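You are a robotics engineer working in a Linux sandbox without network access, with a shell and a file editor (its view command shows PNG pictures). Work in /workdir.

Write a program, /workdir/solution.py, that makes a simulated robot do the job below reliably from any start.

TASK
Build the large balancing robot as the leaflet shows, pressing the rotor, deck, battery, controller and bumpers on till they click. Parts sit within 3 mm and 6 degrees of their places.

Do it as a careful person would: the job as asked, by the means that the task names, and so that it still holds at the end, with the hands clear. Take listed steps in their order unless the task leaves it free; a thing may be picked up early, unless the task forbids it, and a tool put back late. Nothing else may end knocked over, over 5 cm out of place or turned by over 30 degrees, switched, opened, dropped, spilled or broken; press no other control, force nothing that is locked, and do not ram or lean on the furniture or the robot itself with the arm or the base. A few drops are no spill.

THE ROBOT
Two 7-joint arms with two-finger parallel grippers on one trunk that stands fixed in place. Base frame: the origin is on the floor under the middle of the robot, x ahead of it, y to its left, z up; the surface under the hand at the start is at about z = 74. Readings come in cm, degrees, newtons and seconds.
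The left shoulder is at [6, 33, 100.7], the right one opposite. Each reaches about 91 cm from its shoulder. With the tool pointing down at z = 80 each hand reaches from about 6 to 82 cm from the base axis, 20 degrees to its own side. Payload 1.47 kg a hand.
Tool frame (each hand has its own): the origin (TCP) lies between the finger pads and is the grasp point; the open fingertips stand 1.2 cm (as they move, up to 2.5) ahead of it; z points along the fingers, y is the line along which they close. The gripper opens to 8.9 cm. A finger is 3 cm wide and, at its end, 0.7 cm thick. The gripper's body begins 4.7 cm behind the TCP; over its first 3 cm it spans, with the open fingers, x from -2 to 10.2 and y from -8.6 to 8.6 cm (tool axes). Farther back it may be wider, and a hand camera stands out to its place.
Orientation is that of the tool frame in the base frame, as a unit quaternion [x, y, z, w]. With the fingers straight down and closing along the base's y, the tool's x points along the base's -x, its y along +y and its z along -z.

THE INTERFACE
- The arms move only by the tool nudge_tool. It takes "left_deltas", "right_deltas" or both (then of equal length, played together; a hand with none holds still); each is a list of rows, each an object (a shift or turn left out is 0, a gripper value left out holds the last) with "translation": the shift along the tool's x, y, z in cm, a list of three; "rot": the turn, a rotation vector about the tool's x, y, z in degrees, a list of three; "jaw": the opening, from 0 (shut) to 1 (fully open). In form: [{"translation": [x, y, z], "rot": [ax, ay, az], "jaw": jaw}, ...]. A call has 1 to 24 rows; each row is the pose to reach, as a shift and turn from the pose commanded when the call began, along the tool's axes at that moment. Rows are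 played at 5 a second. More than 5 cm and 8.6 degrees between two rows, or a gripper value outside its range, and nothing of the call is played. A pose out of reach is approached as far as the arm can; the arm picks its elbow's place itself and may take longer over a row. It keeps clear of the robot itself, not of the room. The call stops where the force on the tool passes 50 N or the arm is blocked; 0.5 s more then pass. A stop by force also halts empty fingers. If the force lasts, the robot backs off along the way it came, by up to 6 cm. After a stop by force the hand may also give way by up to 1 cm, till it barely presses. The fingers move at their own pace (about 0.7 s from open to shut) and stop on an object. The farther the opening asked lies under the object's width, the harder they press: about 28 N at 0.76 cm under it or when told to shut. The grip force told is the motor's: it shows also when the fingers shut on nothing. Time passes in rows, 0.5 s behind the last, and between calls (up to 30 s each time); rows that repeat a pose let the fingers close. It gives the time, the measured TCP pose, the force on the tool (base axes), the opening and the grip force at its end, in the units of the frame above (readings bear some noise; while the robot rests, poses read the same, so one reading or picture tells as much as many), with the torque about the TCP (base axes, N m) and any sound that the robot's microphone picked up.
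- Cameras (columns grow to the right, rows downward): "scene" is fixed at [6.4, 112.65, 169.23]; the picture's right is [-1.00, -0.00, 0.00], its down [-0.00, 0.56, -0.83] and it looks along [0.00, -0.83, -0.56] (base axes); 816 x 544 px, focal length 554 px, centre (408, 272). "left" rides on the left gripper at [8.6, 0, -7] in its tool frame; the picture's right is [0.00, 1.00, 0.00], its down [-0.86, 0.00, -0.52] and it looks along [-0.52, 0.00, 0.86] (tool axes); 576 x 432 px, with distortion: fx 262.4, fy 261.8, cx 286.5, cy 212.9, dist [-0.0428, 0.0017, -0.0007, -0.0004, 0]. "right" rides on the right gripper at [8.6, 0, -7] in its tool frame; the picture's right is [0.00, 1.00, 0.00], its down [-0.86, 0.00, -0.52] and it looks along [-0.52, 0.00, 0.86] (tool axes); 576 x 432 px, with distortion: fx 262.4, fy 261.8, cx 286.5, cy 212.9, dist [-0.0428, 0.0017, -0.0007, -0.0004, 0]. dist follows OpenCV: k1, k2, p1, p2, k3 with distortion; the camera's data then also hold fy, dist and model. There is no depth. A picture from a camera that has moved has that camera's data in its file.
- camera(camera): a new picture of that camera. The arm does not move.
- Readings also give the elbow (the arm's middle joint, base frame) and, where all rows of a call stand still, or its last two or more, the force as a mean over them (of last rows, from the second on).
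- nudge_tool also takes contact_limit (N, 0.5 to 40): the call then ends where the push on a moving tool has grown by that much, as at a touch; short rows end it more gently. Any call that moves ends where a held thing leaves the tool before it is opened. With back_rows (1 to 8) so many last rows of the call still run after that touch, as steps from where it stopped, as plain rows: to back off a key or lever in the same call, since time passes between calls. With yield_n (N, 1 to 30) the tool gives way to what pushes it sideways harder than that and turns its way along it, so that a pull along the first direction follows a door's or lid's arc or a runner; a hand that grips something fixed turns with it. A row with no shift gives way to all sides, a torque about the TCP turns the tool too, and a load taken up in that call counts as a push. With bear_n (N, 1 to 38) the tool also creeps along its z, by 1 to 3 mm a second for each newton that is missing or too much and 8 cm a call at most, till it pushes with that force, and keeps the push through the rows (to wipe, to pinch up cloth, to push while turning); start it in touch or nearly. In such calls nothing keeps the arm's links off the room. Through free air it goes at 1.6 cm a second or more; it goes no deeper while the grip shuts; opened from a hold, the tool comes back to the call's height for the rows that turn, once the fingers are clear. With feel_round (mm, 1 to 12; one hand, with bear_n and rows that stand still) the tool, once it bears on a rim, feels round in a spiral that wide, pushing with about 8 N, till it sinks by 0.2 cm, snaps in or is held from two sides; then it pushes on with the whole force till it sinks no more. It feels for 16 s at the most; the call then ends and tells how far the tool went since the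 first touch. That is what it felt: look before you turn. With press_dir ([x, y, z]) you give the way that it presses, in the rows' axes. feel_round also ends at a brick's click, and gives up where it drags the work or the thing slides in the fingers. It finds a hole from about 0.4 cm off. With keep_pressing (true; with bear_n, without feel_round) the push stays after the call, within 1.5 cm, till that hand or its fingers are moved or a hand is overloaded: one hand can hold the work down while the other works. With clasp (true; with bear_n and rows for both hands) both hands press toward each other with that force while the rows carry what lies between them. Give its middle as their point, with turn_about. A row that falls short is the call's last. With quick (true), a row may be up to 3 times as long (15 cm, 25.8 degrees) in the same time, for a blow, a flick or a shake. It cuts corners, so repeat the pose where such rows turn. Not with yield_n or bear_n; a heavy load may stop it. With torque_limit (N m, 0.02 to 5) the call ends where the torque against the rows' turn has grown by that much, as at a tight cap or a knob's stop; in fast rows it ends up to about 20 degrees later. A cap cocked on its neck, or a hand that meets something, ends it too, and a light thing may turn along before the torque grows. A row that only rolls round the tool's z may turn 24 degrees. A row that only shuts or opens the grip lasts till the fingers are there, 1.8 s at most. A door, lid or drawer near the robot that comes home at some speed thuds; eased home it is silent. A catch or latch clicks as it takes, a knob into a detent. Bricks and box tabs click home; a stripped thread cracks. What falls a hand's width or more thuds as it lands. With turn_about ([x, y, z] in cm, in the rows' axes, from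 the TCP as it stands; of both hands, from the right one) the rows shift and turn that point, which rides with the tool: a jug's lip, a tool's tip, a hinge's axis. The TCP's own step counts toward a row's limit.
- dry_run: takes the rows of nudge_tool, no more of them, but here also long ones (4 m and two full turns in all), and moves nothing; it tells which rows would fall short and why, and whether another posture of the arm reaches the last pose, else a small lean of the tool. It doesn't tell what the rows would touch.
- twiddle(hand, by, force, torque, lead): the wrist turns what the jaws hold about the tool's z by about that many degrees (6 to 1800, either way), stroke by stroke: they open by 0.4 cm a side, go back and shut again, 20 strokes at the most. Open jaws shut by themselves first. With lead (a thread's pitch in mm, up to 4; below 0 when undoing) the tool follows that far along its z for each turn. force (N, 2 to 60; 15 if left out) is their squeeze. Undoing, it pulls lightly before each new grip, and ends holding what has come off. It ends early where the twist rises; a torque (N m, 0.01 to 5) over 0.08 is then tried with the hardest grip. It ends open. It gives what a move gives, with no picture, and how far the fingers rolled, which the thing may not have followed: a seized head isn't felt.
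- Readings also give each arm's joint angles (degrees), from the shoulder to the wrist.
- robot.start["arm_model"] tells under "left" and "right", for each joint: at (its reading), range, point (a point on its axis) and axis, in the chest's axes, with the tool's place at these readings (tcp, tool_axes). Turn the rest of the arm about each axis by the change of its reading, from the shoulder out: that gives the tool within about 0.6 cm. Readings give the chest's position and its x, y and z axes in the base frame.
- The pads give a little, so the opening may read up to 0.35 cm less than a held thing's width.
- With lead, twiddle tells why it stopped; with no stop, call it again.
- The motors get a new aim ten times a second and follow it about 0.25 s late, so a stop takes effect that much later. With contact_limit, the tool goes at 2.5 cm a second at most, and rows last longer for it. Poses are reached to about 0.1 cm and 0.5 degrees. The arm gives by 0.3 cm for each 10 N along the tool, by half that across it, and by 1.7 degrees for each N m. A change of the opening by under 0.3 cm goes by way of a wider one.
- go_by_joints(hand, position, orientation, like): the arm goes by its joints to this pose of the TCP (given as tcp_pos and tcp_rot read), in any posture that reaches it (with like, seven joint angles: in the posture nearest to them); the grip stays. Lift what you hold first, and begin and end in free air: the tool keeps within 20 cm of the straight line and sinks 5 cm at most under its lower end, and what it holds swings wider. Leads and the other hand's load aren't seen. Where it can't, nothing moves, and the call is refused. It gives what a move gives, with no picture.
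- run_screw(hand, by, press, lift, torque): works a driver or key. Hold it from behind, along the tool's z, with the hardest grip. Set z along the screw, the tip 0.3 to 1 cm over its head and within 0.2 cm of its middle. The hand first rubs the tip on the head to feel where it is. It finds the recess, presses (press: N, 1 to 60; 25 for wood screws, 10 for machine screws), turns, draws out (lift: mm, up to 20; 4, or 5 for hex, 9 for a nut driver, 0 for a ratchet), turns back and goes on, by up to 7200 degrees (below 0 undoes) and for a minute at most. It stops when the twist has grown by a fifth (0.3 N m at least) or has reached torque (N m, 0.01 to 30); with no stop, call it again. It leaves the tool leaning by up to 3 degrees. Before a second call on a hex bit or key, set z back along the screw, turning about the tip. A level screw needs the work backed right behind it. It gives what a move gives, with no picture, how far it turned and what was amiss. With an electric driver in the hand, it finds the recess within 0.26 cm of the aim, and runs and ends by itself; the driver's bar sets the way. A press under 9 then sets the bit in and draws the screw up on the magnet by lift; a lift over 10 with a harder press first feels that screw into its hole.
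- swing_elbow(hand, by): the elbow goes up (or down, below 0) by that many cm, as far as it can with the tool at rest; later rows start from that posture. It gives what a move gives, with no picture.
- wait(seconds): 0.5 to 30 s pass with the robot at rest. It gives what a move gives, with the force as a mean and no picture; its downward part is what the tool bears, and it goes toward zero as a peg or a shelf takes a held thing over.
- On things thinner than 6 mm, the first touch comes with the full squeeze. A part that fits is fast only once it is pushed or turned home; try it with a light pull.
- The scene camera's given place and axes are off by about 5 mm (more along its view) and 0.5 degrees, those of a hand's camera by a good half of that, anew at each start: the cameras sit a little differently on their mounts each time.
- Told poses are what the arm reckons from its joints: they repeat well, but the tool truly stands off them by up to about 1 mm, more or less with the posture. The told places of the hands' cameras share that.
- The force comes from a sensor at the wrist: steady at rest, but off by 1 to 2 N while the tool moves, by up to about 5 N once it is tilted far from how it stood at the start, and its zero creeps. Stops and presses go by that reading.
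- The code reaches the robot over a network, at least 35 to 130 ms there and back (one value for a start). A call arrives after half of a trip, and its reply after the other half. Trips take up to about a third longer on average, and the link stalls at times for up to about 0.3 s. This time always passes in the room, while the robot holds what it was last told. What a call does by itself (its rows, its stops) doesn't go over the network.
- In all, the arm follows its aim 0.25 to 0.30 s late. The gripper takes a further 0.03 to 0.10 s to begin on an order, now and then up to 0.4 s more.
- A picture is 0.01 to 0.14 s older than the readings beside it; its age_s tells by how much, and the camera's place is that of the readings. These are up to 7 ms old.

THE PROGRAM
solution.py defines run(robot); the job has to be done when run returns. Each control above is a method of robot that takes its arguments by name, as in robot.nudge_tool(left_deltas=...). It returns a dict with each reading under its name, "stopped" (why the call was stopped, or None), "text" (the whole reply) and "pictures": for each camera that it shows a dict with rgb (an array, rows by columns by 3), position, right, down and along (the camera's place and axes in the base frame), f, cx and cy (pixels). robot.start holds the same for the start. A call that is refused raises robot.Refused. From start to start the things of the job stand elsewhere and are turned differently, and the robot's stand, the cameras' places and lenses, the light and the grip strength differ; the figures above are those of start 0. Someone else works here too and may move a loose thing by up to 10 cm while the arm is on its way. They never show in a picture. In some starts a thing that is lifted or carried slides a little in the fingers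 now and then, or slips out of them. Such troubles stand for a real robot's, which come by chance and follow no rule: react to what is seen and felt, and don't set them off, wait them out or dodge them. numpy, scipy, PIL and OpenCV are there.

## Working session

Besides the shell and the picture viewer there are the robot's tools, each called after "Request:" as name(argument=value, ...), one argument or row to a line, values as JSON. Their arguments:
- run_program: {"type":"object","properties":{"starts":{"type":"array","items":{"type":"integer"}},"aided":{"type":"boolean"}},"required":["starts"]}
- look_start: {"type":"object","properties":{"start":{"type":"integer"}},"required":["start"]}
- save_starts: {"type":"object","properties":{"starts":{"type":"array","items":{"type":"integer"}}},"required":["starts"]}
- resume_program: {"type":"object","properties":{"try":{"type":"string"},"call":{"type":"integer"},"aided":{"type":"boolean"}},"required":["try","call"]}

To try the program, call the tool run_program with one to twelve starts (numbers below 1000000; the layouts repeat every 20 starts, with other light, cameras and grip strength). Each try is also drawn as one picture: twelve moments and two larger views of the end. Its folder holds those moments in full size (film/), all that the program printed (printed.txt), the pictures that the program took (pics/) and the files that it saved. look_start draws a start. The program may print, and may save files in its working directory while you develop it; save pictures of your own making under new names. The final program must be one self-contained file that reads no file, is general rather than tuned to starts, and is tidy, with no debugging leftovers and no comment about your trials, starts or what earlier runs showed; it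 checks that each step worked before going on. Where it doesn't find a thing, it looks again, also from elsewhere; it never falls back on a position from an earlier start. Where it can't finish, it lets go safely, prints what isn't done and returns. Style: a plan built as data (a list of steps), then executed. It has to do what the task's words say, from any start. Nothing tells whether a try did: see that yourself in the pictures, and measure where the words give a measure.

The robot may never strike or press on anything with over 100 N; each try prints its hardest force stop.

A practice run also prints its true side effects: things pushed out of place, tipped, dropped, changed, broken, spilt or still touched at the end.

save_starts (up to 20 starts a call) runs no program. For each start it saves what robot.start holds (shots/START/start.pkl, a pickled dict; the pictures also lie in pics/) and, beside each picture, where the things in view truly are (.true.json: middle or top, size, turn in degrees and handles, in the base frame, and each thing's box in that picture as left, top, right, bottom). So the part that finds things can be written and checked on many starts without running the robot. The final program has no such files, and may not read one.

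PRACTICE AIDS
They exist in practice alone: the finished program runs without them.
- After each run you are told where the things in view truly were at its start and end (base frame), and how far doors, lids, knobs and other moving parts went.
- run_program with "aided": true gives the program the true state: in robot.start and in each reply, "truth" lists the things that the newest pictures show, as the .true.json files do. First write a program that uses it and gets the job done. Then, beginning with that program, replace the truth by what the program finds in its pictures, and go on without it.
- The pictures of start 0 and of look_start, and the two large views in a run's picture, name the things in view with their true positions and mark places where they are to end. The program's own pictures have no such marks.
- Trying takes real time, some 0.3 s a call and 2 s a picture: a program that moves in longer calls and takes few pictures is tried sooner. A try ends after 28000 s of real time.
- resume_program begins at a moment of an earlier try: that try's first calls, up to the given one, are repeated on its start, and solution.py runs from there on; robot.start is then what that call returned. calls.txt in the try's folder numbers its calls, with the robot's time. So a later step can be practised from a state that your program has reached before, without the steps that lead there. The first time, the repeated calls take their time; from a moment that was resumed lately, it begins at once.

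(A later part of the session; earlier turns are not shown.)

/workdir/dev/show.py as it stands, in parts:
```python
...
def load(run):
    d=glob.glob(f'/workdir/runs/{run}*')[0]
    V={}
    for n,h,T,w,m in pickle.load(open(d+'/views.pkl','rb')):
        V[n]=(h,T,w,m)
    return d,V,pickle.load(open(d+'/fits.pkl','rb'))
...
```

```bash
cd /workdir && python - <<'E'
import pickle
T=pickle.load(open('runs/019_start6/truth.pkl','rb'))
last={}
for n,L in T:
    if n<50: continue
    s=[(x['name'][:7],x['centre'],x['yaw'],x['tilt']) for x in L if ('post' in x['name'] and 'rack' not in x['name'] and x['centre'][1]<22) or 'floor' in x['name'] or ('face' in x['name'] and x['centre'][1]<22)]
    print(n,*['%s %s y%s t%s;'%q for q in s])
E
```

```text
50 cube fl [46.5, 13.9, 81.5] y93.0 t0; slotted [40.4, 6.9, 95.8] y-177.0 t0;
51 cube fl [46.5, 13.9, 81.5] y93.0 t0; slotted [40.4, 7.1, 95.8] y-177.0 t0;
52 cube fl [46.5, 13.9, 81.5] y93.0 t0; slotted [40.3, 7.0, 95.8] y-177.0 t0;
53 cube fl [46.5, 13.9, 81.5] y93.0 t0; slotted [40.3, 7.1, 94.6] y-177.0 t0;
54 cube fl [46.5, 13.9, 81.5] y93.0 t0; slotted [40.3, 7.1, 83.2] y-177.0 t0;
55 cube fl [46.5, 13.9, 81.5] y93.0 t0; slotted [40.3, 7.1, 82.5] y-177.0 t0;
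56 cube fl [46.5, 13.9, 81.5] y93.0 t0; slotted [40.4, 7.1, 81.7] y-177.0 t0;
57 cube fl [46.5, 13.9, 81.5] y93.0 t0; slotted [40.3, 7.1, 81.6] y-177.0 t0;
58 cube fl [46.5, 13.9, 81.5] y93.0 t0; slotted [40.3, 7.1, 81.6] y-177.0 t0;
59 cube fl [46.5, 13.9, 81.5] y93.0 t0; slotted [40.3, 7.1, 81.6] y-177.0 t0;
60 cube fl [46.5, 13.9, 81.5] y93.0 t0; slotted [40.3, 7.1, 81.6] y-177.0 t0;
61 cube fl [46.5, 13.9, 81.5] y93.0 t0; slotted [40.3, 7.1, 81.6] y-177.0 t0;
62 cube fl [46.5, 13.9, 81.5] y93.0 t0; slotted [40.3, 7.1, 81.6] y-177.0 t0;
63 cube fl [46.5, 13.9, 81.5] y93.0 t0; slotted [40.3, 7.1, 81.6] y-177.0 t0;
64 cube fl [46.5, 13.9, 81.5] y93.0 t0; slotted [40.3, 7.1, 81.6] y-177.0 t0;
65 cube fl [46.5, 13.9, 81.5] y93.0 t0; slotted [40.3, 7.1, 81.6] y-177.0 t0;
66 cube fl [46.5, 13.9, 81.5] y93.0 t0; slotted [40.3, 7.1, 81.6] y-177.0 t0;
67 cube fl [46.5, 13.9, 81.5] y93.0 t0; slotted [40.3, 7.1, 81.6] y-177.0 t0;
68 cube fl [46.5, 13.9, 81.5] y93.0 t0; slotted [40.3, 7.1, 81.6] y-177.0 t0;
69 cube fl [46.5, 13.9, 81.5] y93.0 t0; slotted [40.3, 7.1, 81.6] y-177.0 t0;
70 cube fl [46.5, 13.9, 81.5] y93.0 t0; slotted [53.3, 7.7, 99.6] y-177.0 t0; slotted [40.3, 7.1, 81.6] y-177.0 t0;
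71 cube fl [46.5, 13.9, 81.5] y93.0 t0; slotted [53.3, 7.7, 99.6] y-177.0 t0; slotted [40.3, 7.1, 81.6] y-177.0 t0;
72 cube fl [46.5, 13.9, 81.5] y93.0 t0; slotted [53.4, 7.6, 95.8] y-177.0 t0; slotted [40.3, 7.1, 81.6] y-177.0 t0;
73 cube fl [46.5, 13.9, 81.5] y93.0 t0; slotted [53.4, 7.6, 95.8] y-177.0 t0; slotted [40.3, 7.1, 81.6] y-177.0 t0;
74 cube fl [46.5, 13.9, 81.5] y93.0 t0; slotted [53.4, 7.6, 95.8] y-177.0 t0; slotted [40.3, 7.1, 81.6] y-177.0 t0;
75 cube fl [46.5, 13.9, 81.5] y93.0 t0; slotted [53.4, 7.7, 95.7] y-177.0 t0; slotted [40.3, 7.1, 81.6] y-177.0 t0;
76 cube fl [46.5, 13.9, 81.5] y93.0 t0; slotted [53.4, 7.7, 94.5] y-177.0 t0; slotted [40.3, 7.1, 81.6] y-177.0 t0;
77 cube fl [46.5, 13.9, 81.5] y93.0 t0; slotted [53.4, 7.7, 83.0] y-177.0 t0; slotted [40.4, 7.1, 81.6] y-177.0 t0;
78 cube fl [46.6, 13.9, 81.5] y93.0 t0; slotted [53.4, 7.7, 82.3] y-177.0 t0; slotted [40.4, 7.0, 81.6] y-177.0 t0;
79 cube fl [46.6, 13.9, 81.5] y93.0 t0; slotted [53.4, 7.7, 81.7] y-177.0 t0; slotted [40.4, 7.0, 81.6] y-177.0 t0;
80 cube fl [46.6, 13.9, 81.5] y93.0 t0; slotted [53.4, 7.7, 81.6] y-177.0 t0; slotted [40.4, 7.0, 81.6] y-177.0 t0;
81 cube fl [46.6, 13.9, 81.5] y93.0 t0; slotted [53.4, 7.7, 81.6] y-177.0 t0; slotted [40.4, 7.0, 81.6] y-177.0 t0;
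82 cube fl [46.6, 13.9, 81.5] y93.0 t0; slotted [53.4, 7.7, 81.6] y-177.0 t0; slotted [40.4, 7.0, 81.6] y-177.0 t0;
83 cube fl [46.6, 13.9, 81.5] y93.0 t0; slotted [53.4, 7.7, 81.6] y-177.0 t0; slotted [40.4, 7.0, 81.6] y-177.0 t0;
84 cube fl [46.6, 13.9, 81.5] y93.0 t0; slotted [53.4, 7.7, 81.6] y-177.0 t0; slotted [40.4, 7.0, 81.6] y-177.0 t0;
85 cube fl [46.6, 13.9, 81.5] y93.0 t0; slotted [53.4, 7.7, 81.6] y-177.0 t0; slotted [40.4, 7.0, 81.6] y-177.0 t0;
86 cube fl [46.6, 13.9, 81.5] y93.0 t0; slotted [53.4, 7.7, 81.6] y-177.0 t0; slotted [40.4, 7.0, 81.6] y-177.0 t0;
87 cube fl [46.6, 13.9, 81.5] y93.0 t0; slotted [53.4, 7.7, 81.6] y-177.0 t0; slotted [40.4, 7.0, 81.6] y-177.0 t0;
88 cube fl [46.6, 13.9, 81.5] y93.0 t0; slotted [53.4, 7.7, 81.6] y-177.0 t0; slotted [40.4, 7.0, 81.6] y-177.0 t0;
89 cube fl [46.6, 13.9, 81.5] y93.0 t0; slotted [53.4, 7.7, 81.6] y-177.0 t0; slotted [40.4, 7.0, 81.6] y-177.0 t0;
90 cube fl [46.6, 13.9, 81.5] y93.0 t0; slotted [53.4, 7.7, 81.6] y-177.0 t0; slotted [40.4, 7.0, 81.6] y-177.0 t0;
91 cube fl [46.6, 13.9, 81.5] y93.0 t0; slotted [53.4, 7.7, 81.6] y-177.0 t0; slotted [40.4, 7.0, 81.6] y-177.0 t0;
92 cube fl [46.6, 13.9, 81.5] y93.0 t0; slotted [53.4, 7.7, 81.6] y-177.0 t0; slotted [40.4, 7.0, 81.6] y-177.0 t0;
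93 cube fl [46.6, 13.9, 81.5] y93.0 t0; slotted [39.8, 19.9, 99.6] y-177.0 t0; slotted [53.4, 7.7, 81.6] y-177.0 t0; slotted [40.4, 7.0, 81.6] y-177.0 t0;
94 cube fl [46.6, 13.9, 81.5] y93.0 t0; slotted [39.8, 20.0, 99.6] y-177.0 t0; slotted [53.4, 7.7, 81.6] y-177.0 t0; slotted [40.4, 7.0, 81.6] y-177.0 t0;
95 cube fl [46.6, 13.9, 81.5] y93.0 t0; slotted [39.7, 20.0, 95.8] y-177.0 t0; slotted [53.4, 7.7, 81.6] y-177.0 t0; slotted [40.4, 7.0, 81.6] y-177.0 t0;
96 cube fl [46.6, 13.9, 81.5] y93.0 t0; slotted [39.7, 20.0, 95.7] y-177.0 t0; slotted [53.4, 7.7, 81.6] y-177.0 t0; slotted [40.4, 7.0, 81.6] y-177.0 t0;
97 cube fl [46.6, 13.9, 81.5] y93.0 t0; slotted [39.7, 20.0, 94.5] y-177.0 t0; slotted [53.4, 7.7, 81.6] y-177.0 t0; slotted [40.4, 7.0, 81.6] y-177.0 t0;
98 cube fl [46.6, 13.9, 81.5] y93.0 t0; slotted [39.7, 20.0, 83.1] y-177.0 t0; slotted [53.4, 7.7, 81.6] y-177.0 t0; slotted [40.4, 7.0, 81.6] y-177.0 t0;
99 cube fl [46.6, 13.9, 81.5] y93.0 t0; slotted [39.8, 20.0, 82.4] y-177.0 t0; slotted [53.4, 7.7, 81.6] y-177.0 t0; slotted [40.4, 7.0, 81.6] y-177.0 t0;
100 cube fl [46.6, 13.9, 81.5] y93.0 t0; slotted [39.7, 20.0, 81.7] y-177.0 t0; slotted [53.4, 7.7, 81.6] y-177.0 t0; slotted [40.4, 7.0, 81.6] y-177.0 t0;
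101 cube fl [46.6, 13.9, 81.5] y93.0 t0; slotted [39.7, 20.0, 81.6] y-177.0 t0; slotted [53.4, 7.7, 81.6] y-177.0 t0; slotted [40.4, 7.0, 81.6] y-177.0 t0;
102 cube fl [46.6, 13.9, 81.5] y93.0 t0; slotted [39.7, 20.0, 81.6] y-177.0 t0; slotted [53.4, 7.7, 81.6] y-177.0 t0; slotted [40.4, 7.0, 81.6] y-177.0 t0;
103 cube fl [46.6, 13.9, 81.5] y93.0 t0; slotted [39.7, 20.0, 81.6] y-177.0 t0; slotted [53.4, 7.7, 81.6] y-177.0 t0; slotted [40.4, 7.0, 81.6] y-177.0 t0;
104 cube fl [46.6, 13.9, 81.5] y93.0 t0; slotted [39.7, 20.0, 81.6] y-177.0 t0; slotted [53.4, 7.7, 81.6] y-177.0 t0; slotted [40.4, 7.0, 81.6] y-177.0 t0;
105 cube fl [46.6, 13.9, 81.5] y93.0 t0; slotted [39.7, 20.0, 81.6] y-177.0 t0; slotted [53.4, 7.7, 81.6] y-177.0 t0; slotted [40.4, 7.0, 81.6] y-177.0 t0;
106 cube fl [46.6, 13.9, 81.5] y93.0 t0; slotted [39.7, 20.0, 81.6] y-177.0 t0; slotted [53.4, 7.7, 81.6] y-177.0 t0; slotted [40.4, 7.0, 81.6] y-177.0 t0;
107 cube fl [46.6, 13.9, 81.5] y93.0 t0; slotted [39.7, 20.0, 81.6] y-177.0 t0; slotted [53.4, 7.7, 81.6] y-177.0 t0; slotted [40.4, 7.0, 81.6] y-177.0 t0;
108 cube fl [46.6, 13.9, 81.5] y93.0 t0; slotted [39.7, 20.0, 81.6] y-177.0 t0; slotted [53.4, 7.7, 81.6] y-177.0 t0; slotted [40.4, 7.0, 81.6] y-177.0 t0;
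109 cube fl [46.6, 13.9, 81.5] y93.0 t0; slotted [39.7, 20.0, 81.6] y-177.0 t0; slotted [53.4, 7.7, 81.6] y-177.0 t0; slotted [40.4, 7.0, 81.6] y-177.0 t0;
110 cube fl [46.6, 13.9, 81.5] y93.0 t0; slotted [39.7, 20.0, 81.6] y-177.0 t0; slotted [53.4, 7.7, 81.6] y-177.0 t0; slotted [40.4, 7.0, 81.6] y-177.0 t0;
111 cube fl [46.6, 13.9, 81.5] y93.0 t0; slotted [39.7, 20.0, 81.6] y-177.0 t0; slotted [53.4, 7.7, 81.6] y-177.0 t0; slotted [40.4, 7.0, 81.6] y-177.0 t0;
112 cube fl [46.6, 13.9, 81.5] y93.0 t0; slotted [39.7, 20.0, 81.6] y-177.0 t0; slotted [53.4, 7.7, 81.6] y-177.0 t0; slotted [40.4, 7.0, 81.6] y-177.0 t0;
113 cube fl [46.6, 13.9, 81.5] y93.0 t0; slotted [39.7, 20.0, 81.6] y-177.0 t0; slotted [53.4, 7.7, 81.6] y-177.0 t0; slotted [40.4, 7.0, 81.6] y-177.0 t0;
114 cube fl [46.6, 13.9, 81.5] y93.0 t0; slotted [52.8, 20.9, 99.6] y-87.0 t0; slotted [39.7, 20.0, 81.6] y-177.0 t0; slotted [53.4, 7.7, 81.6] y-177.0 t0; slotted [40.4, 7.0, 81.6] y-177.0 t0;
115 cube fl [46.6, 13.9, 81.5] y93.0 t0; slotted [52.8, 20.9, 99.6] y-87.0 t0; slotted [39.7, 20.0, 81.6] y-177.0 t0; slotted [53.4, 7.7, 81.6] y-177.0 t0; slotted [40.4, 7.0, 81.6] y-177.0 t0;
116 cube fl [46.6, 13.9, 81.5] y93.0 t0; slotted [52.8, 20.8, 95.7] y-87.0 t1; slotted [39.7, 20.0, 81.6] y-177.0 t0; slotted [53.4, 7.7, 81.6] y-177.0 t0; slotted [40.4, 7.0, 81.6] y-177.0 t0;
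117 cube fl [46.6, 13.9, 81.5] y93.0 t0; slotted [52.8, 20.7, 95.7] y-87.0 t1; slotted [39.7, 20.0, 81.6] y-177.0 t0; slotted [53.4, 7.7, 81.6] y-177.0 t0; slotted [40.4, 7.0, 81.6] y-177.0 t0;
118 cube fl [46.6, 13.9, 81.5] y93.0 t0; slotted [52.7, 20.7, 94.4] y-87.0 t1; slotted [39.7, 20.0, 81.6] y-177.0 t0; slotted [53.4, 7.7, 81.6] y-177.0 t0; slotted [40.4, 7.0, 81.6] y-177.0 t0;
119 cube fl [46.6, 13.9, 81.5] y93.0 t0; slotted [52.8, 20.7, 83.0] y-87.0 t0; slotted [39.8, 20.0, 81.6] y-178.0 t0; slotted [53.4, 7.7, 81.6] y-177.0 t0; slotted [40.4, 7.1, 81.6] y-177.0 t0;
120 cube fl [46.6, 13.9, 81.5] y93.0 t0; slotted [52.8, 20.7, 82.3] y-87.0 t0; slotted [39.8, 20.0, 81.6] y-178.0 t0; slotted [53.4, 7.7, 81.6] y-177.0 t0; slotted [40.4, 7.1, 81.6] y-177.0 t0;
121 cube fl [46.6, 13.9, 81.5] y93.0 t0; slotted [52.8, 20.7, 81.7] y-87.0 t0; slotted [39.8, 20.0, 81.6] y-178.0 t0; slotted [53.4, 7.7, 81.6] y-177.0 t0; slotted [40.4, 7.1, 81.6] y-177.0 t0;
122 cube fl [46.6, 13.9, 81.5] y93.0 t0; slotted [52.7, 20.7, 81.6] y-87.0 t0; slotted [39.8, 20.0, 81.6] y-178.0 t0; slotted [53.4, 7.7, 81.6] y-177.0 t0; slotted [40.4, 7.1, 81.6] y-177.0 t0;
123 cube fl [46.6, 13.9, 81.5] y93.0 t0; slotted [52.7, 20.7, 81.6] y-87.0 t0; slotted [39.8, 20.0, 81.6] y-178.0 t0; slotted [53.4, 7.7, 81.6] y-177.0 t0; slotted [40.4, 7.1, 81.6] y-177.0 t0;
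124 cube fl [46.6, 13.9, 81.5] y93.0 t0; slotted [52.7, 20.7, 81.6] y-87.0 t0; slotted [39.8, 20.0, 81.6] y-178.0 t0; slotted [53.4, 7.7, 81.6] y-177.0 t0; slotted [40.4, 7.1, 81.6] y-177.0 t0;
125 cube fl [46.6, 13.9, 81.5] y93.0 t0; slotted [52.7, 20.7, 81.6] y-87.0 t0; slotted [39.8, 20.0, 81.6] y-178.0 t0; slotted [53.4, 7.7, 81.6] y-177.0 t0; slotted [40.4, 7.1, 81.6] y-177.0 t0;
126 cube fl [46.6, 13.9, 81.5] y93.0 t0; slotted [52.7, 20.7, 81.6] y-87.0 t0; slotted [39.8, 20.0, 81.6] y-178.0 t0; slotted [53.4, 7.7, 81.6] y-177.0 t0; slotted [40.4, 7.1, 81.6] y-177.0 t0;
127 cube fl [46.6, 13.9, 81.5] y93.0 t0; slotted [52.7, 20.7, 81.6] y-87.0 t0; slotted [39.8, 20.0, 81.6] y-178.0 t0; slotted [53.4, 7.7, 81.6] y-177.0 t0; slotted [40.4, 7.1, 81.6] y-177.0 t0;
128 cube fl [46.6, 13.9, 81.5] y93.0 t0; slotted [52.7, 20.7, 81.6] y-87.0 t0; slotted [39.8, 20.0, 81.6] y-178.0 t0; slotted [53.4, 7.7, 81.6] y-177.0 t0; slotted [40.4, 7.1, 81.6] y-177.0 t0;
129 cube fl [46.6, 13.9, 81.5] y93.0 t0; slotted [52.7, 20.7, 81.6] y-87.0 t0; slotted [39.8, 20.0, 81.6] y-178.0 t0; slotted [53.4, 7.7, 81.6] y-177.0 t0; slotted [40.4, 7.1, 81.6] y-177.0 t0;
130 cube fl [46.6, 13.9, 81.5] y93.0 t0; slotted [52.7, 20.7, 81.6] y-87.0 t0; slotted [39.8, 20.0, 81.6] y-178.0 t0; slotted [53.4, 7.7, 81.6] y-177.0 t0; slotted [40.4, 7.1, 81.6] y-177.0 t0;
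131 cube fl [46.6, 13.9, 81.5] y93.0 t0; slotted [52.7, 20.7, 81.6] y-87.0 t0; slotted [39.8, 20.0, 81.6] y-178.0 t0; slotted [53.4, 7.7, 81.6] y-177.0 t0; slotted [40.4, 7.1, 81.6] y-177.0 t0;
132 cube fl [46.6, 13.9, 81.5] y93.0 t0; slotted [52.7, 20.7, 81.6] y-87.0 t0; slotted [39.8, 20.0, 81.6] y-178.0 t0; slotted [53.4, 7.7, 81.6] y-177.0 t0; slotted [40.4, 7.1, 81.6] y-177.0 t0;
133 cube fl [46.6, 13.9, 81.5] y93.0 t0; slotted [52.7, 20.7, 81.6] y-87.0 t0; slotted [39.8, 20.0, 81.6] y-178.0 t0; slotted [53.4, 7.7, 81.6] y-177.0 t0; slotted [40.4, 7.1, 81.6] y-177.0 t0;
134 cube fl [46.6, 13.9, 81.5] y93.0 t0; slotted [52.7, 20.7, 81.6] y-87.0 t0; slotted [39.8, 20.0, 81.6] y-178.0 t0; slotted [53.4, 7.7, 81.6] y-177.0 t0; slotted [40.4, 7.1, 81.6] y-177.0 t0;
135 cube fl [46.6, 13.9, 81.5] y93.0 t0; slotted [52.7, 20.7, 81.6] y-87.0 t0; slotted [39.8, 20.0, 81.6] y-178.0 t0; slotted [53.4, 7.7, 81.6] y-177.0 t0; slotted [40.4, 7.1, 81.6] y-177.0 t0;
136 cube fl [46.6, 13.8, 81.5] y92.0 t0; slotted [52.8, 20.6, 81.6] y-93.0 t0; slotted [39.9, 20.0, 81.6] y-178.0 t0; slotted [53.4, 7.6, 81.6] y-178.0 t0; slotted [40.4, 7.1, 81.6] y-178.0 t0;
137 cube fl [46.6, 13.8, 81.5] y92.0 t0; slotted [52.8, 20.6, 81.6] y-93.0 t0; slotted [39.9, 20.0, 81.6] y-178.0 t0; slotted [53.4, 7.6, 81.6] y-178.0 t0; slotted [40.4, 7.1, 81.6] y-178.0 t0;
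138 cube fl [46.6, 13.8, 81.5] y92.0 t0; slotted [52.8, 20.6, 81.6] y-93.0 t0; slotted [39.9, 20.0, 81.6] y-178.0 t0; slotted [53.4, 7.6, 81.6] y-178.0 t0; slotted [40.4, 7.1, 81.6] y-178.0 t0;
139 cube fl [46.6, 13.8, 81.5] y92.0 t0; slotted [52.8, 20.6, 81.6] y-93.0 t0; slotted [39.9, 20.0, 81.6] y-178.0 t0; slotted [53.4, 7.6, 81.6] y-178.0 t0; slotted [40.4, 7.1, 81.6] y-178.0 t0;
140 cube fl [46.6, 13.8, 81.5] y92.0 t0; slotted [52.8, 20.6, 81.6] y-93.0 t0; slotted [39.9, 20.0, 81.6] y-178.0 t0; slotted [53.4, 7.6, 81.6] y-178.0 t0; slotted [40.4, 7.1, 81.6] y-178.0 t0;
141 cube fl [46.6, 13.8, 81.5] y92.0 t0; slotted [52.8, 20.6, 81.6] y-93.0 t0; slotted [39.9, 20.0, 81.6] y-178.0 t0; slotted [53.4, 7.6, 81.6] y-178.0 t0; slotted [40.4, 7.1, 81.6] y-178.0 t0;
142 cube fl [46.6, 13.8, 81.5] y92.0 t0; slotted [52.8, 20.6, 81.6] y-93.0 t0; slotted [39.9, 20.0, 81.6] y-178.0 t0; slotted [53.4, 7.6, 81.6] y-178.0 t0; slotted [40.4, 7.1, 81.6] y-178.0 t0;
143 cube fl [46.6, 13.8, 81.5] y92.0 t0; slotted [52.8, 20.6, 81.6] y-93.0 t0; slotted [39.9, 20.0, 81.6] y-178.0 t0; slotted [53.4, 7.6, 81.6] y-178.0 t0; slotted [40.4, 7.1, 81.6] y-178.0 t0;
144 cube fl [46.6, 13.8, 81.5] y92.0 t0; slotted [52.8, 20.6, 81.6] y-93.0 t0; slotted [39.9, 20.0, 81.6] y-178.0 t0; slotted [53.4, 7.6, 81.6] y-178.0 t0; slotted [40.4, 7.1, 81.6] y-178.0 t0;
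145 cube fl [46.6, 13.8, 81.5] y92.0 t0; slotted [52.8, 20.6, 81.6] y-93.0 t0; slotted [39.9, 20.0, 81.6] y-178.0 t0; slotted [53.4, 7.6, 81.6] y-178.0 t0; slotted [40.4, 7.1, 81.6] y-178.0 t0;
146 cube fl [46.6, 13.8, 81.5] y92.0 t0; slotted [52.8, 20.6, 81.6] y-93.0 t0; slotted [39.9, 20.0, 81.6] y-178.0 t0; slotted [53.4, 7.6, 81.6] y-178.0 t0; slotted [40.4, 7.1, 81.6] y-178.0 t0;
147 cube fl [46.6, 13.8, 81.5] y92.0 t0; slotted [52.8, 20.6, 81.6] y-93.0 t0; slotted [39.9, 20.0, 81.6] y-178.0 t0; slotted [53.4, 7.6, 81.6] y-178.0 t0; slotted [40.4, 7.1, 81.6] y-178.0 t0;
148 cube fl [46.6, 13.8, 81.5] y92.0 t0; slotted [52.8, 20.6, 81.6] y-93.0 t0; slotted [39.9, 20.0, 81.6] y-178.0 t0; slotted [53.4, 7.6, 81.6] y-178.0 t0; slotted [40.4, 7.1, 81.6] y-178.0 t0;
149 cube fl [46.6, 13.8, 81.5] y92.0 t0; slotted [52.8, 20.6, 81.6] y-93.0 t0; slotted [39.9, 20.0, 81.6] y-178.0 t0; slotted [53.4, 7.6, 81.6] y-178.0 t0; slotted [40.4, 7.1, 81.6] y-178.0 t0;
150 cube fl [46.6, 13.8, 81.5] y92.0 t0; slotted [52.8, 20.6, 81.6] y-93.0 t0; slotted [39.9, 20.0, 81.6] y-178.0 t0; slotted [53.4, 7.6, 81.6] y-178.0 t0; slotted [40.4, 7.1, 81.6] y-178.0 t0;
151 cube fl [46.6, 13.8, 81.5] y92.0 t0; slotted [52.8, 20.6, 81.6] y-93.0 t0; slotted [39.9, 20.0, 81.6] y-178.0 t0; slotted [53.4, 7.6, 81.6] y-178.0 t0; slotted [40.4, 7.1, 81.6] y-178.0 t0;
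152 cube fl [46.6, 13.8, 81.5] y92.0 t0; slotted [52.8, 20.6, 81.6] y-93.0 t0; slotted [39.9, 20.0, 81.6] y-178.0 t0; slotted [53.4, 7.6, 81.6] y-178.0 t0; slotted [40.4, 7.1, 81.6] y-178.0 t0;
< truncated lines 104-144 >
...e fl [46.6, 13.8, 81.5] y92.0 t0; slotted [52.8, 20.6, 81.6] y-93.0 t0; slotted [39.9, 20.1, 81.6] y-172.0 t0; slotted [53.4, 7.6, 81.6] y-178.0 t0; slotted [40.4, 7.0, 81.6] y177.0 t0; blue dr [40.9, 13.6, 81.6] y92.0 t0;
194 cube fl [46.6, 13.8, 81.5] y92.0 t0; slotted [52.8, 20.6, 81.6] y-93.0 t0; slotted [39.9, 20.1, 81.6] y-172.0 t0; slotted [53.4, 7.6, 81.6] y-178.0 t0; slotted [40.4, 7.0, 81.6] y177.0 t0; blue dr [40.9, 13.6, 81.6] y92.0 t0;
195 cube fl [46.6, 13.8, 81.5] y92.0 t0; slotted [52.8, 20.6, 81.6] y-93.0 t0; slotted [39.9, 20.1, 81.6] y-172.0 t0; slotted [53.4, 7.6, 81.6] y-178.0 t0; slotted [40.4, 7.0, 81.6] y177.0 t0; blue dr [40.9, 13.6, 81.6] y92.0 t0;
196 cube fl [46.6, 13.8, 81.5] y92.0 t0; slotted [52.8, 20.6, 81.6] y-93.0 t0; slotted [39.9, 20.1, 81.6] y-172.0 t0; slotted [53.4, 7.6, 81.6] y-178.0 t0; slotted [40.4, 7.0, 81.6] y177.0 t0; blue dr [40.9, 13.6, 81.6] y92.0 t0;
197 cube fl [46.6, 13.8, 81.5] y92.0 t0; slotted [52.8, 20.6, 81.6] y-93.0 t0; slotted [39.9, 20.1, 81.6] y-172.0 t0; slotted [53.4, 7.6, 81.6] y-178.0 t0; slotted [40.4, 7.0, 81.6] y177.0 t0; blue dr [40.9, 13.6, 81.6] y92.0 t0;
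198 cube fl [46.6, 13.8, 81.5] y92.0 t0; slotted [52.8, 20.6, 81.6] y-93.0 t0; slotted [39.9, 20.1, 81.6] y-172.0 t0; slotted [53.4, 7.6, 81.6] y-178.0 t0; slotted [40.4, 7.0, 81.6] y177.0 t0; blue dr [40.9, 13.6, 81.6] y92.0 t0;
199 cube fl [46.6, 13.8, 81.5] y92.0 t0; slotted [52.8, 20.6, 81.6] y-93.0 t0; slotted [39.9, 20.1, 81.6] y-172.0 t0; slotted [53.4, 7.6, 81.6] y-178.0 t0; slotted [40.4, 7.0, 81.6] y177.0 t0; blue dr [40.9, 13.6, 81.6] y92.0 t0;
200 cube fl [46.6, 13.8, 81.5] y92.0 t0; slotted [52.8, 20.6, 81.6] y-93.0 t0; slotted [39.9, 20.1, 81.6] y-172.0 t0; slotted [53.4, 7.6, 81.6] y-178.0 t0; slotted [40.4, 7.0, 81.6] y177.0 t0; blue dr [40.9, 13.6, 81.6] y92.0 t0;
201 cube fl [46.6, 13.8, 81.5] y92.0 t0; slotted [52.8, 20.6, 81.6] y-93.0 t0; slotted [39.9, 20.1, 81.6] y-172.0 t0; slotted [53.4, 7.6, 81.6] y-178.0 t0; slotted [40.4, 7.0, 81.6] y177.0 t0; blue dr [40.9, 13.6, 81.6] y92.0 t0;
202 cube fl [46.6, 13.8, 81.5] y92.0 t0; slotted [52.8, 20.6, 81.6] y-93.0 t0; slotted [39.9, 20.1, 81.6] y-172.0 t0; slotted [53.4, 7.6, 81.6] y-178.0 t0; slotted [40.4, 7.0, 81.6] y177.0 t0; blue dr [40.9, 13.6, 81.6] y92.0 t0;
203 cube fl [46.6, 13.8, 81.5] y92.0 t0; slotted [52.8, 20.6, 81.6] y-93.0 t0; slotted [39.9, 20.1, 81.6] y-172.0 t0; slotted [53.4, 7.6, 81.6] y-178.0 t0; slotted [40.4, 7.0, 81.6] y177.0 t0; blue dr [40.9, 13.6, 81.6] y92.0 t0;
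204 cube fl [46.6, 13.8, 81.5] y92.0 t0; slotted [52.8, 20.6, 81.6] y-93.0 t0; slotted [39.9, 20.1, 81.6] y-172.0 t0; slotted [53.4, 7.6, 81.6] y-178.0 t0; slotted [40.4, 7.0, 81.6] y177.0 t0; blue dr [40.9, 13.6, 81.6] y92.0 t0;
205 cube fl [46.6, 13.8, 81.5] y92.0 t0; slotted [52.8, 20.6, 81.6] y-93.0 t0; slotted [39.9, 20.1, 81.6] y-172.0 t0; slotted [53.4, 7.6, 81.6] y-178.0 t0; slotted [40.4, 7.0, 81.6] y177.0 t0; blue dr [40.9, 13.6, 81.6] y92.0 t0;
206 cube fl [46.6, 13.8, 81.5] y92.0 t0; slotted [52.8, 20.6, 81.6] y-93.0 t0; slotted [39.9, 20.1, 81.6] y-172.0 t0; slotted [53.4, 7.6, 81.6] y-178.0 t0; slotted [40.4, 7.0, 81.6] y177.0 t0; blue dr [40.9, 13.6, 81.6] y92.0 t0;
207 cube fl [46.6, 13.8, 81.5] y92.0 t0; slotted [52.8, 20.6, 81.6] y-93.0 t0; slotted [39.9, 20.1, 81.6] y-172.0 t0; slotted [53.4, 7.6, 81.6] y-178.0 t0; slotted [40.4, 7.0, 81.6] y177.0 t0; blue dr [40.9, 13.6, 81.6] y92.0 t0;
208 cube fl [46.6, 13.8, 81.5] y92.0 t0; slotted [52.8, 20.6, 81.6] y-93.0 t0; slotted [39.9, 20.1, 81.6] y-172.0 t0; slotted [53.4, 7.6, 81.6] y-178.0 t0; slotted [40.4, 7.0, 81.6] y177.0 t0; blue dr [40.9, 13.6, 81.6] y92.0 t0;
209 cube fl [46.6, 13.8, 81.5] y92.0 t0; slotted [52.8, 20.6, 81.6] y-93.0 t0; slotted [39.9, 20.1, 81.6] y-172.0 t0; slotted [53.4, 7.6, 81.6] y-178.0 t0; slotted [40.4, 7.0, 81.6] y177.0 t0; blue dr [40.9, 13.6, 81.6] y92.0 t0;
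210 cube fl [46.6, 13.8, 81.5] y92.0 t0; slotted [52.8, 20.6, 81.6] y-93.0 t0; slotted [39.9, 20.1, 81.6] y-172.0 t0; slotted [53.4, 7.6, 81.6] y-178.0 t0; slotted [40.4, 7.0, 81.6] y177.0 t0; blue dr [40.9, 13.6, 81.6] y92.0 t0;
211 cube fl [46.6, 13.8, 81.5] y92.0 t0; slotted [52.8, 20.6, 81.6] y-93.0 t0; slotted [39.9, 20.1, 81.6] y-172.0 t0; slotted [53.4, 7.6, 81.6] y-178.0 t0; slotted [40.4, 7.0, 81.6] y177.0 t0; blue dr [40.9, 13.6, 81.6] y92.0 t0;
212 cube fl [46.6, 13.8, 81.5] y92.0 t0; slotted [52.8, 20.6, 81.6] y-93.0 t0; slotted [39.9, 20.1, 81.6] y-172.0 t0; slotted [53.4, 7.6, 81.6] y-178.0 t0; slotted [40.4, 7.0, 81.6] y177.0 t0; blue dr [40.9, 13.6, 81.6] y92.0 t0;
213 cube fl [46.6, 13.8, 81.5] y92.0 t0; slotted [52.8, 20.6, 81.6] y-93.0 t0; slotted [39.9, 20.1, 81.6] y-172.0 t0; slotted [53.4, 7.6, 81.6] y-178.0 t0; slotted [40.4, 7.0, 81.6] y177.0 t0; blue dr [40.9, 13.6, 81.6] y92.0 t0;
214 cube fl [46.6, 13.8, 81.5] y92.0 t0; slotted [52.8, 20.6, 81.6] y-93.0 t0; slotted [39.9, 20.1, 81.6] y-172.0 t0; slotted [53.4, 7.6, 81.6] y-178.0 t0; slotted [40.4, 7.0, 81.6] y177.0 t0; blue dr [40.9, 13.6, 81.6] y92.0 t0;
215 cube fl [46.6, 13.8, 81.5] y92.0 t0; slotted [52.8, 20.6, 81.6] y-93.0 t0; slotted [39.9, 20.1, 81.6] y-172.0 t0; slotted [53.4, 7.6, 81.6] y-178.0 t0; slotted [40.4, 7.0, 81.6] y177.0 t0; blue dr [40.9, 13.6, 81.6] y92.0 t0;
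216 cube fl [46.6, 13.8, 81.5] y92.0 t0; slotted [52.8, 20.6, 81.6] y-93.0 t0; slotted [39.9, 20.1, 81.6] y-172.0 t0; slotted [53.4, 7.6, 81.6] y-178.0 t0; slotted [40.4, 7.0, 81.6] y177.0 t0; blue dr [40.9, 13.6, 81.6] y92.0 t0;
217 cube fl [46.6, 13.8, 81.5] y92.0 t0; slotted [52.8, 20.6, 81.6] y-93.0 t0; slotted [39.9, 20.1, 81.6] y-172.0 t0; slotted [53.4, 7.6, 81.6] y-178.0 t0; slotted [40.4, 7.0, 81.6] y177.0 t0; blue dr [40.9, 13.6, 81.6] y92.0 t0;
218 cube fl [46.6, 13.8, 81.5] y92.0 t0; slotted [52.8, 20.6, 81.6] y-93.0 t0; slotted [39.9, 20.1, 81.6] y-172.0 t0; slotted [53.4, 7.6, 81.6] y-178.0 t0; slotted [40.4, 7.0, 81.6] y177.0 t0; blue dr [40.9, 13.6, 81.6] y92.0 t0;
219 cube fl [46.6, 13.8, 81.5] y92.0 t0; slotted [52.8, 20.6, 81.6] y-93.0 t0; slotted [39.9, 20.1, 81.6] y-172.0 t0; slotted [53.4, 7.6, 81.6] y-178.0 t0; slotted [40.4, 7.0, 81.6] y177.0 t0; blue dr [40.9, 13.6, 81.6] y92.0 t0;
220 cube fl [46.6, 13.8, 81.5] y92.0 t0; slotted [52.8, 20.6, 81.6] y-93.0 t0; slotted [39.9, 20.1, 81.6] y-172.0 t0; slotted [53.4, 7.6, 81.6] y-178.0 t0; slotted [40.4, 7.0, 81.6] y177.0 t0; blue dr [40.9, 13.6, 81.6] y92.0 t0;
221 cube fl [46.6, 13.8, 81.5] y92.0 t0; slotted [52.8, 20.6, 81.6] y-93.0 t0; slotted [39.9, 20.1, 81.6] y-172.0 t0; slotted [53.4, 7.6, 81.6] y-178.0 t0; slotted [40.4, 7.0, 81.6] y177.0 t0; blue dr [40.9, 13.6, 81.6] y92.0 t0;
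222 cube fl [46.6, 13.8, 81.5] y92.0 t0; slotted [52.8, 20.6, 81.6] y-93.0 t0; slotted [39.9, 20.1, 81.6] y-172.0 t0; slotted [53.4, 7.6, 81.6] y-178.0 t0; slotted [40.4, 7.0, 81.6] y177.0 t0; blue dr [40.9, 13.6, 81.6] y92.0 t0;
223 cube fl [46.6, 13.8, 81.5] y92.0 t0; slotted [52.8, 20.6, 81.6] y-93.0 t0; slotted [39.9, 20.1, 81.6] y-172.0 t0; slotted [53.4, 7.6, 81.6] y-178.0 t0; slotted [40.4, 7.0, 81.6] y177.0 t0; blue dr [40.9, 13.6, 81.6] y92.0 t0;
224 cube fl [46.6, 13.8, 81.5] y92.0 t0; slotted [52.8, 20.6, 81.6] y-93.0 t0; slotted [39.9, 20.1, 81.6] y-172.0 t0; slotted [53.4, 7.6, 81.6] y-178.0 t0; slotted [40.4, 7.0, 81.6] y177.0 t0; blue dr [40.9, 13.6, 81.6] y92.0 t0;
225 cube fl [46.6, 13.8, 81.5] y92.0 t0; slotted [52.8, 20.6, 81.6] y-93.0 t0; slotted [39.9, 20.1, 81.6] y-172.0 t0; slotted [53.4, 7.6, 81.6] y-178.0 t0; slotted [40.4, 7.0, 81.6] y177.0 t0; blue dr [40.9, 13.6, 81.6] y92.0 t0;
226 cube fl [46.6, 13.8, 81.5] y92.0 t0; slotted [52.8, 20.6, 81.6] y-93.0 t0; slotted [39.9, 20.1, 81.6] y-172.0 t0; slotted [53.4, 7.6, 81.6] y-178.0 t0; slotted [40.4, 7.0, 81.6] y177.0 t0; blue dr [40.9, 13.6, 81.6] y92.0 t0;
227 cube fl [46.6, 13.8, 81.5] y92.0 t0; slotted [52.8, 20.6, 81.6] y-93.0 t0; slotted [39.9, 20.1, 81.6] y-172.0 t0; slotted [53.4, 7.6, 81.6] y-178.0 t0; slotted [40.4, 7.0, 81.6] y177.0 t0; blue dr [40.9, 13.6, 81.6] y92.0 t0;
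228 cube fl [46.6, 13.8, 81.5] y92.0 t0; slotted [52.8, 20.6, 81.6] y-93.0 t0; slotted [39.9, 20.1, 81.6] y-172.0 t0; slotted [53.4, 7.6, 81.6] y-178.0 t0; slotted [40.4, 7.0, 81.6] y177.0 t0; blue dr [40.9, 13.6, 81.6] y92.0 t0;
229 cube fl [46.6, 13.8, 81.5] y92.0 t0; slotted [52.8, 20.6, 81.6] y-93.0 t0; slotted [39.9, 20.1, 81.6] y-172.0 t0; slotted [53.4, 7.6, 81.6] y-178.0 t0; slotted [40.4, 7.0, 81.6] y177.0 t0; blue dr [40.9, 13.6, 81.6] y92.0 t0;
230 cube fl [46.6, 13.8, 81.5] y92.0 t0; slotted [52.8, 20.6, 81.6] y-93.0 t0; slotted [39.9, 20.1, 81.6] y-172.0 t0; slotted [53.4, 7.6, 81.6] y-178.0 t0; slotted [40.4, 7.0, 81.6] y177.0 t0; blue dr [40.9, 13.6, 81.6] y92.0 t0;
231 cube fl [46.6, 13.8, 81.5] y92.0 t0; slotted [52.8, 20.6, 81.6] y-93.0 t0; slotted [39.9, 20.1, 81.6] y-172.0 t0; slotted [53.4, 7.6, 81.6] y-178.0 t0; slotted [40.4, 7.0, 81.6] y177.0 t0; blue dr [40.9, 13.6, 81.6] y92.0 t0;
232 cube fl [46.6, 13.8, 81.5] y92.0 t0; slotted [52.8, 20.6, 81.6] y-93.0 t0; slotted [39.9, 20.1, 81.6] y-172.0 t0; slotted [53.4, 7.6, 81.6] y-178.0 t0; slotted [40.4, 7.0, 81.6] y177.0 t0; blue dr [40.9, 13.6, 81.6] y92.0 t0;
233 cube fl [46.6, 13.8, 81.5] y92.0 t0; slotted [52.8, 20.6, 81.6] y-93.0 t0; slotted [39.9, 20.1, 81.6] y-172.0 t0; slotted [53.4, 7.6, 81.6] y-178.0 t0; slotted [40.4, 7.0, 81.6] y177.0 t0; blue dr [40.9, 13.6, 81.6] y92.0 t0;
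234 cube fl [46.6, 13.8, 81.5] y92.0 t0; slotted [52.8, 20.6, 81.6] y-93.0 t0; slotted [39.9, 20.1, 81.6] y-172.0 t0; slotted [53.4, 7.6, 81.6] y-178.0 t0; slotted [40.4, 7.0, 81.6] y177.0 t0; blue dr [40.9, 13.6, 81.6] y92.0 t0;
235 cube fl [46.6, 13.8, 81.5] y92.0 t0; slotted [52.8, 20.6, 81.6] y-93.0 t0; slotted [39.9, 20.1, 81.6] y-172.0 t0; slotted [53.4, 7.6, 81.6] y-178.0 t0; slotted [40.4, 7.0, 81.6] y177.0 t0; blue dr [40.9, 13.6, 81.6] y92.0 t0;
236 cube fl [46.6, 13.8, 81.5] y92.0 t0; slotted [52.8, 20.6, 81.6] y-93.0 t0; slotted [39.9, 20.1, 81.6] y-172.0 t0; slotted [53.4, 7.6, 81.6] y-178.0 t0; slotted [40.4, 7.0, 81.6] y177.0 t0; blue dr [40.9, 13.6, 81.6] y92.0 t0;
237 cube fl [46.6, 13.8, 81.5] y92.0 t0; slotted [52.8, 20.6, 81.6] y-93.0 t0; slotted [39.9, 20.1, 81.6] y-172.0 t0; slotted [53.4, 7.6, 81.6] y-178.0 t0; slotted [40.4, 7.0, 81.6] y177.0 t0; plain f [46.7, 7.4, 99.6] y-178.0 t0; blue dr [40.9, 13.6, 81.6] y92.0 t0;
238 cube fl [46.6, 13.8, 81.5] y92.0 t0; slotted [52.8, 20.6, 81.6] y-93.0 t0; slotted [39.9, 20.1, 81.6] y-172.0 t0; slotted [53.4, 7.6, 81.6] y-178.0 t0; slotted [40.4, 7.0, 81.6] y177.0 t0; plain f [46.7, 7.5, 99.6] y-177.0 t0; blue dr [40.9, 13.6, 81.6] y92.0 t0;
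239 cube fl [46.6, 13.8, 81.5] y92.0 t0; slotted [52.8, 20.6, 81.6] y-93.0 t0; slotted [39.9, 20.1, 81.6] y-172.0 t0; slotted [53.4, 7.6, 81.6] y-178.0 t0; slotted [40.4, 7.0, 81.6] y177.0 t0; plain f [46.7, 7.5, 99.6] y-178.0 t0; blue dr [40.9, 13.6, 81.6] y92.0 t0;
240 cube fl [46.6, 13.8, 81.5] y92.0 t0; slotted [52.8, 20.6, 81.6] y-93.0 t0; slotted [39.9, 20.1, 81.6] y-172.0 t0; slotted [53.4, 7.6, 81.6] y-178.0 t0; slotted [40.4, 7.0, 81.6] y177.0 t0; plain f [46.7, 7.5, 99.6] y-178.0 t0; blue dr [40.9, 13.6, 81.6] y92.0 t0;
241 cube fl [46.6, 13.8, 81.5] y92.0 t0; slotted [52.8, 20.6, 81.6] y-93.0 t0; slotted [39.9, 20.1, 81.6] y-172.0 t0; slotted [53.4, 7.6, 81.6] y-178.0 t0; slotted [40.4, 7.0, 81.6] y177.0 t0; plain f [46.7, 7.5, 99.6] y-178.0 t0; blue dr [40.9, 13.6, 81.6] y92.0 t0;
242 cube fl [46.6, 13.8, 81.5] y92.0 t0; slotted [52.8, 20.6, 81.6] y-93.0 t0; slotted [39.9, 20.1, 81.6] y-172.0 t0; slotted [53.4, 7.6, 81.6] y-178.0 t0; slotted [40.4, 7.0, 81.6] y177.0 t0; plain f [46.9, 7.4, 99.5] y-178.0 t0; blue dr [40.9, 13.6, 81.6] y92.0 t0;
243 cube fl [46.6, 13.8, 81.5] y92.0 t0; slotted [52.8, 20.6, 81.6] y-93.0 t0; slotted [39.9, 20.1, 81.6] y-172.0 t0; slotted [53.4, 7.6, 81.6] y-178.0 t0; slotted [40.4, 7.0, 81.6] y177.0 t0; plain f [46.9, 7.4, 94.1] y-178.0 t0; blue dr [40.9, 13.6, 81.6] y92.0 t0;
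244 cube fl [46.6, 13.8, 81.5] y92.0 t0; slotted [52.8, 20.6, 81.6] y-93.0 t0; slotted [39.9, 20.1, 81.6] y-172.0 t0; slotted [53.4, 7.6, 81.6] y-178.0 t0; slotted [40.4, 7.0, 81.6] y177.0 t0; plain f [46.9, 7.4, 94.1] y-178.0 t0; blue dr [40.9, 13.6, 81.6] y92.0 t0;
245 cube fl [46.6, 13.8, 81.5] y92.0 t0; slotted [52.8, 20.6, 81.6] y-93.0 t0; slotted [39.9, 20.1, 81.6] y-172.0 t0; slotted [53.4, 7.6, 81.6] y-178.0 t0; slotted [40.4, 7.0, 81.6] y177.0 t0; plain f [46.9, 7.3, 94.1] y-178.0 t0; blue dr [40.9, 13.6, 81.6] y92.0 t0;
246 cube fl [46.6, 13.8, 81.5] y92.0 t0; slotted [52.8, 20.6, 81.6] y-93.0 t0; slotted [39.9, 20.1, 81.6] y-172.0 t0; slotted [53.4, 7.6, 81.7] y-178.0 t0; slotted [40.4, 7.1, 81.7] y177.0 t0; plain f [46.9, 7.3, 93.0] y-177.0 t0; blue dr [40.9, 13.6, 81.6] y92.0 t0;
247 cube fl [46.6, 13.8, 81.5] y92.0 t0; slotted [52.8, 20.6, 81.6] y-93.0 t0; slotted [39.9, 20.1, 81.6] y-172.0 t0; slotted [53.4, 7.6, 81.6] y-178.0 t0; slotted [40.4, 7.1, 81.7] y180.0 t0; plain f [47.0, 7.3, 82.1] y-177.0 t0; blue dr [40.9, 13.6, 81.6] y92.0 t0;
248 cube fl [46.6, 13.8, 81.5] y92.0 t0; slotted [52.8, 20.6, 81.6] y-93.0 t0; slotted [39.9, 20.1, 81.6] y-172.0 t0; slotted [53.4, 7.6, 81.6] y-178.0 t0; slotted [40.4, 7.1, 81.6] y180.0 t0; plain f [47.0, 7.3, 81.6] y-178.0 t0; blue dr [40.9, 13.6, 81.6] y92.0 t0;
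249 cube fl [46.6, 13.8, 81.5] y92.0 t0; slotted [52.8, 20.6, 81.6] y-93.0 t0; slotted [39.9, 20.1, 81.6] y-172.0 t0; slotted [53.4, 7.6, 81.6] y-178.0 t0; slotted [40.4, 7.1, 81.6] y180.0 t0; plain f [47.0, 7.3, 81.6] y-178.0 t0; blue dr [40.9, 13.6, 81.6] y92.0 t0;
250 cube fl [46.6, 13.8, 81.5] y92.0 t0; slotted [52.8, 20.6, 81.6] y-93.0 t0; slotted [39.9, 20.1, 81.6] y-172.0 t0; slotted [53.4, 7.6, 81.6] y-178.0 t0; slotted [40.4, 7.1, 81.6] y180.0 t0; plain f [47.0, 7.3, 81.6] y-178.0 t0; blue dr [40.9, 13.6, 81.6] y92.0 t0;
251 cube fl [46.6, 13.8, 81.5] y92.0 t0; slotted [52.8, 20.6, 81.6] y-93.0 t0; slotted [39.9, 20.1, 81.6] y-172.0 t0; slotted [53.4, 7.6, 81.6] y-178.0 t0; slotted [40.4, 7.1, 81.6] y180.0 t0; plain f [47.0, 7.3, 81.6] y-178.0 t0; blue dr [40.9, 13.6, 81.6] y92.0 t0;
252 cube fl [46.6, 13.8, 81.5] y92.0 t0; slotted [52.8, 20.6, 81.6] y-93.0 t0; slotted [39.9, 20.1, 81.6] y-172.0 t0; slotted [53.4, 7.6, 81.6] y-178.0 t0; slotted [40.4, 7.1, 81.6] y180.0 t0; plain f [47.0, 7.3, 81.6] y-178.0 t0; blue dr [40.9, 13.6, 81.6] y92.0 t0;
253 cube fl [46.6, 13.8, 81.5] y92.0 t0; slotted [52.8, 20.6, 81.6] y-93.0 t0; slotted [39.9, 20.1, 81.6] y-172.0 t0; slotted [53.4, 7.6, 81.6] y-178.0 t0; slotted [40.4, 7.1, 81.6] y180.0 t0; plain f [47.0, 7.3, 81.6] y-178.0 t0; blue dr [40.9, 13.6, 81.6] y92.0 t0;
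254 cube fl [46.6, 13.8, 81.5] y92.0 t0; slotted [52.8, 20.6, 81.6] y-93.0 t0; slotted [39.9, 20.1, 81.6] y-172.0 t0; slotted [53.4, 7.6, 81.6] y-178.0 t0; slotted [40.4, 7.1, 81.6] y180.0 t0; plain f [47.0, 7.3, 81.6] y-178.0 t0; blue dr [40.9, 13.6, 81.6] y92.0 t0;
```

```bash
cd /workdir && cat > dev/tr.py <<'E'
"""tr.py RUN [n0 n1]: changes of the posts' yaw relative to the floor plate (truth)"""
import pickle,sys,numpy as np
T=pickle.load(open('/workdir/runs/%s/truth.pkl'%sys.argv[1],'rb'))
last=None; fl=None
for n,L in T:
    fl=next((x for x in L if 'floor' in x['name']),fl)
    if not fl: continue
    a=np.radians(fl['yaw']); R=np.array([[np.cos(a),np.sin(a)],[-np.sin(a),np.cos(a)]])
    s={}
    for x in L:
        p=R@(np.array(x['centre'][:2])-fl['centre'][:2])
        if x['name']=='slotted post' and np.abs(np.abs(p)-6.5).max()<0.6 and x['centre'][2]<82: s[tuple(np.sign(p).astype(int).tolist())]=int((x['yaw']-fl['yaw']+45)%90-45)
    cur=dict(last or {}); cur.update(s)
    if last is None or set(cur)!=set(last) or max([abs(cur[k]-last[k]) for k in cur]+[0])>1:
        if cur: print(n,' '.join('%+d%+d:%d'%(*k,v) for k,v in sorted(cur.items())),end=' | ')
        last=cur
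print('END',cur)
E
for r in 019_start6 017_start0 017_start3 017_start13; do echo $r; python dev/tr.py $r; done; grep -h -A8 -E "CONTACT row" runs/017_start*/trace.txt | grep -E "jaw 1.1" | cut -c1-120
```

```text
019_start6
56 -1+1:0 | 79 -1-1:0 -1+1:0 | 100 -1-1:0 -1+1:0 +1+1:0 | 121 -1-1:0 -1+1:0 +1-1:0 +1+1:-1 | 136 -1-1:0 -1+1:0 +1-1:-5 +1+1:0 | 191 -1-1:0 -1+1:1 +1-1:-5 +1+1:2 | 192 -1-1:0 -1+1:-5 +1-1:-5 +1+1:6 | 247 -1-1:0 -1+1:-2 +1-1:-5 +1+1:6 | END {(-1, 1): -2, (-1, -1): 0, (1, 1): 6, (1, -1): -5}
017_start0
145 +1-1:1 | 170 -1-1:0 +1-1:1 | 192 -1-1:0 -1+1:0 +1-1:1 | 213 -1-1:0 -1+1:-1 +1-1:0 +1+1:0 | END {(1, -1): 0, (-1, -1): -1, (-1, 1): 0, (1, 1): 0}
017_start3
210 +1-1:0 | 231 -1-1:-1 +1-1:0 | 255 -1-1:-1 -1+1:-1 +1-1:0 | 278 -1-1:0 -1+1:0 +1-1:0 +1+1:0 | 346 -1-1:0 -1+1:-2 +1-1:-1 +1+1:-5 | 374 -1-1:0 -1+1:-1 +1-1:-4 +1+1:-4 | END {(1, -1): -4, (-1, -1): 0, (-1, 1): -2, (1, 1): -4}
017_start13
152 -1-1:0 | 174 -1-1:0 +1+1:-1 | 197 -1-1:1 +1-1:0 +1+1:0 | 220 -1-1:0 -1+1:0 +1-1:0 +1+1:0 | 245 -1-1:0 -1+1:0 +1-1:-2 +1+1:0 | 247 -1-1:0 -1+1:0 +1-1:3 +1+1:-2 | 317 -1-1:0 -1+1:1 +1-1:1 +1+1:-1 | END {(-1, -1): 1, (1, 1): -1, (1, -1): 1, (-1, 1): 1}
  #218 l t=468 n=3 [0. 0. 0.] jaw 1.1 -> [54.37, 40.26, 93.03] F [0.1, -0.1, 0.0] w 1.11
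  #240 l t=508 n=3 [0. 0. 0.] jaw 1.1 -> [52.26, -0.75, 87.9] F [0.1, 0.2, 0.1] w 1.08
  #285 l t=628 n=3 [0. 0. 0.] jaw 1.1 -> [59.51, 5.37, 87.88] F [0.0, 0.3, 0.4] w 1.08
  #312 l t=682 n=3 [0. 0. 0.] jaw 1.1 -> [46.6, 6.15, 86.54] F [0.3, 0.3, 0.3] w 1.08
  #338 l t=737 n=3 [0. 0. 0.] jaw 1.1 -> [53.98, 12.12, 86.47] F [0.2, 0.2, 0.0] w 1.08
  #225 l t=484 n=3 [0. 0. 0.] jaw 1.1 -> [43.45, 29.21, 93.01] F [0.4, -0.4, -0.7] w 1.12
  #247 l t=532 n=3 [0. 0. 0.] jaw 1.1 -> [38.72, 2.18, 87.83] F [-1.1, -0.8, 0.2] w 1.08
  #290 l t=659 n=3 [0. 0. 0.] jaw 1.1 -> [45.19, -4.31, 87.91] F [0.6, -0.5, 0.3] w 1.08
  #318 l t=716 n=3 [0. 0. 0.] jaw 1.1 -> [45.56, 8.7, 86.65] F [0.4, -0.7, 0.0] w 1.08
  #343 l t=773 n=3 [0. 0. 0.] jaw 1.1 -> [51.75, 1.89, 86.6] F [0.4, -0.3, 0.0] w 1.08
  #283 l t=609 n=3 [0. 0. 0.] jaw 1.1 -> [63.79, 38.54, 92.96] F [-0.9, 0.4, 0.0] w 1.12
  #305 l t=654 n=3 [0. 0. 0.] jaw 1.1 -> [50.18, -2.37, 87.94] F [-0.8, 0.2, 1.0] w 1.08
  #348 l t=772 n=3 [0. 0. 0.] jaw 1.1 -> [57.75, 3.05, 87.92] F [-0.6, -0.1, 0.0] w 1.08
  #376 l t=831 n=3 [0. 0. 0.] jaw 1.1 -> [44.92, 4.9, 86.44] F [-1.0, 0.2, 0.0] w 1.08
```

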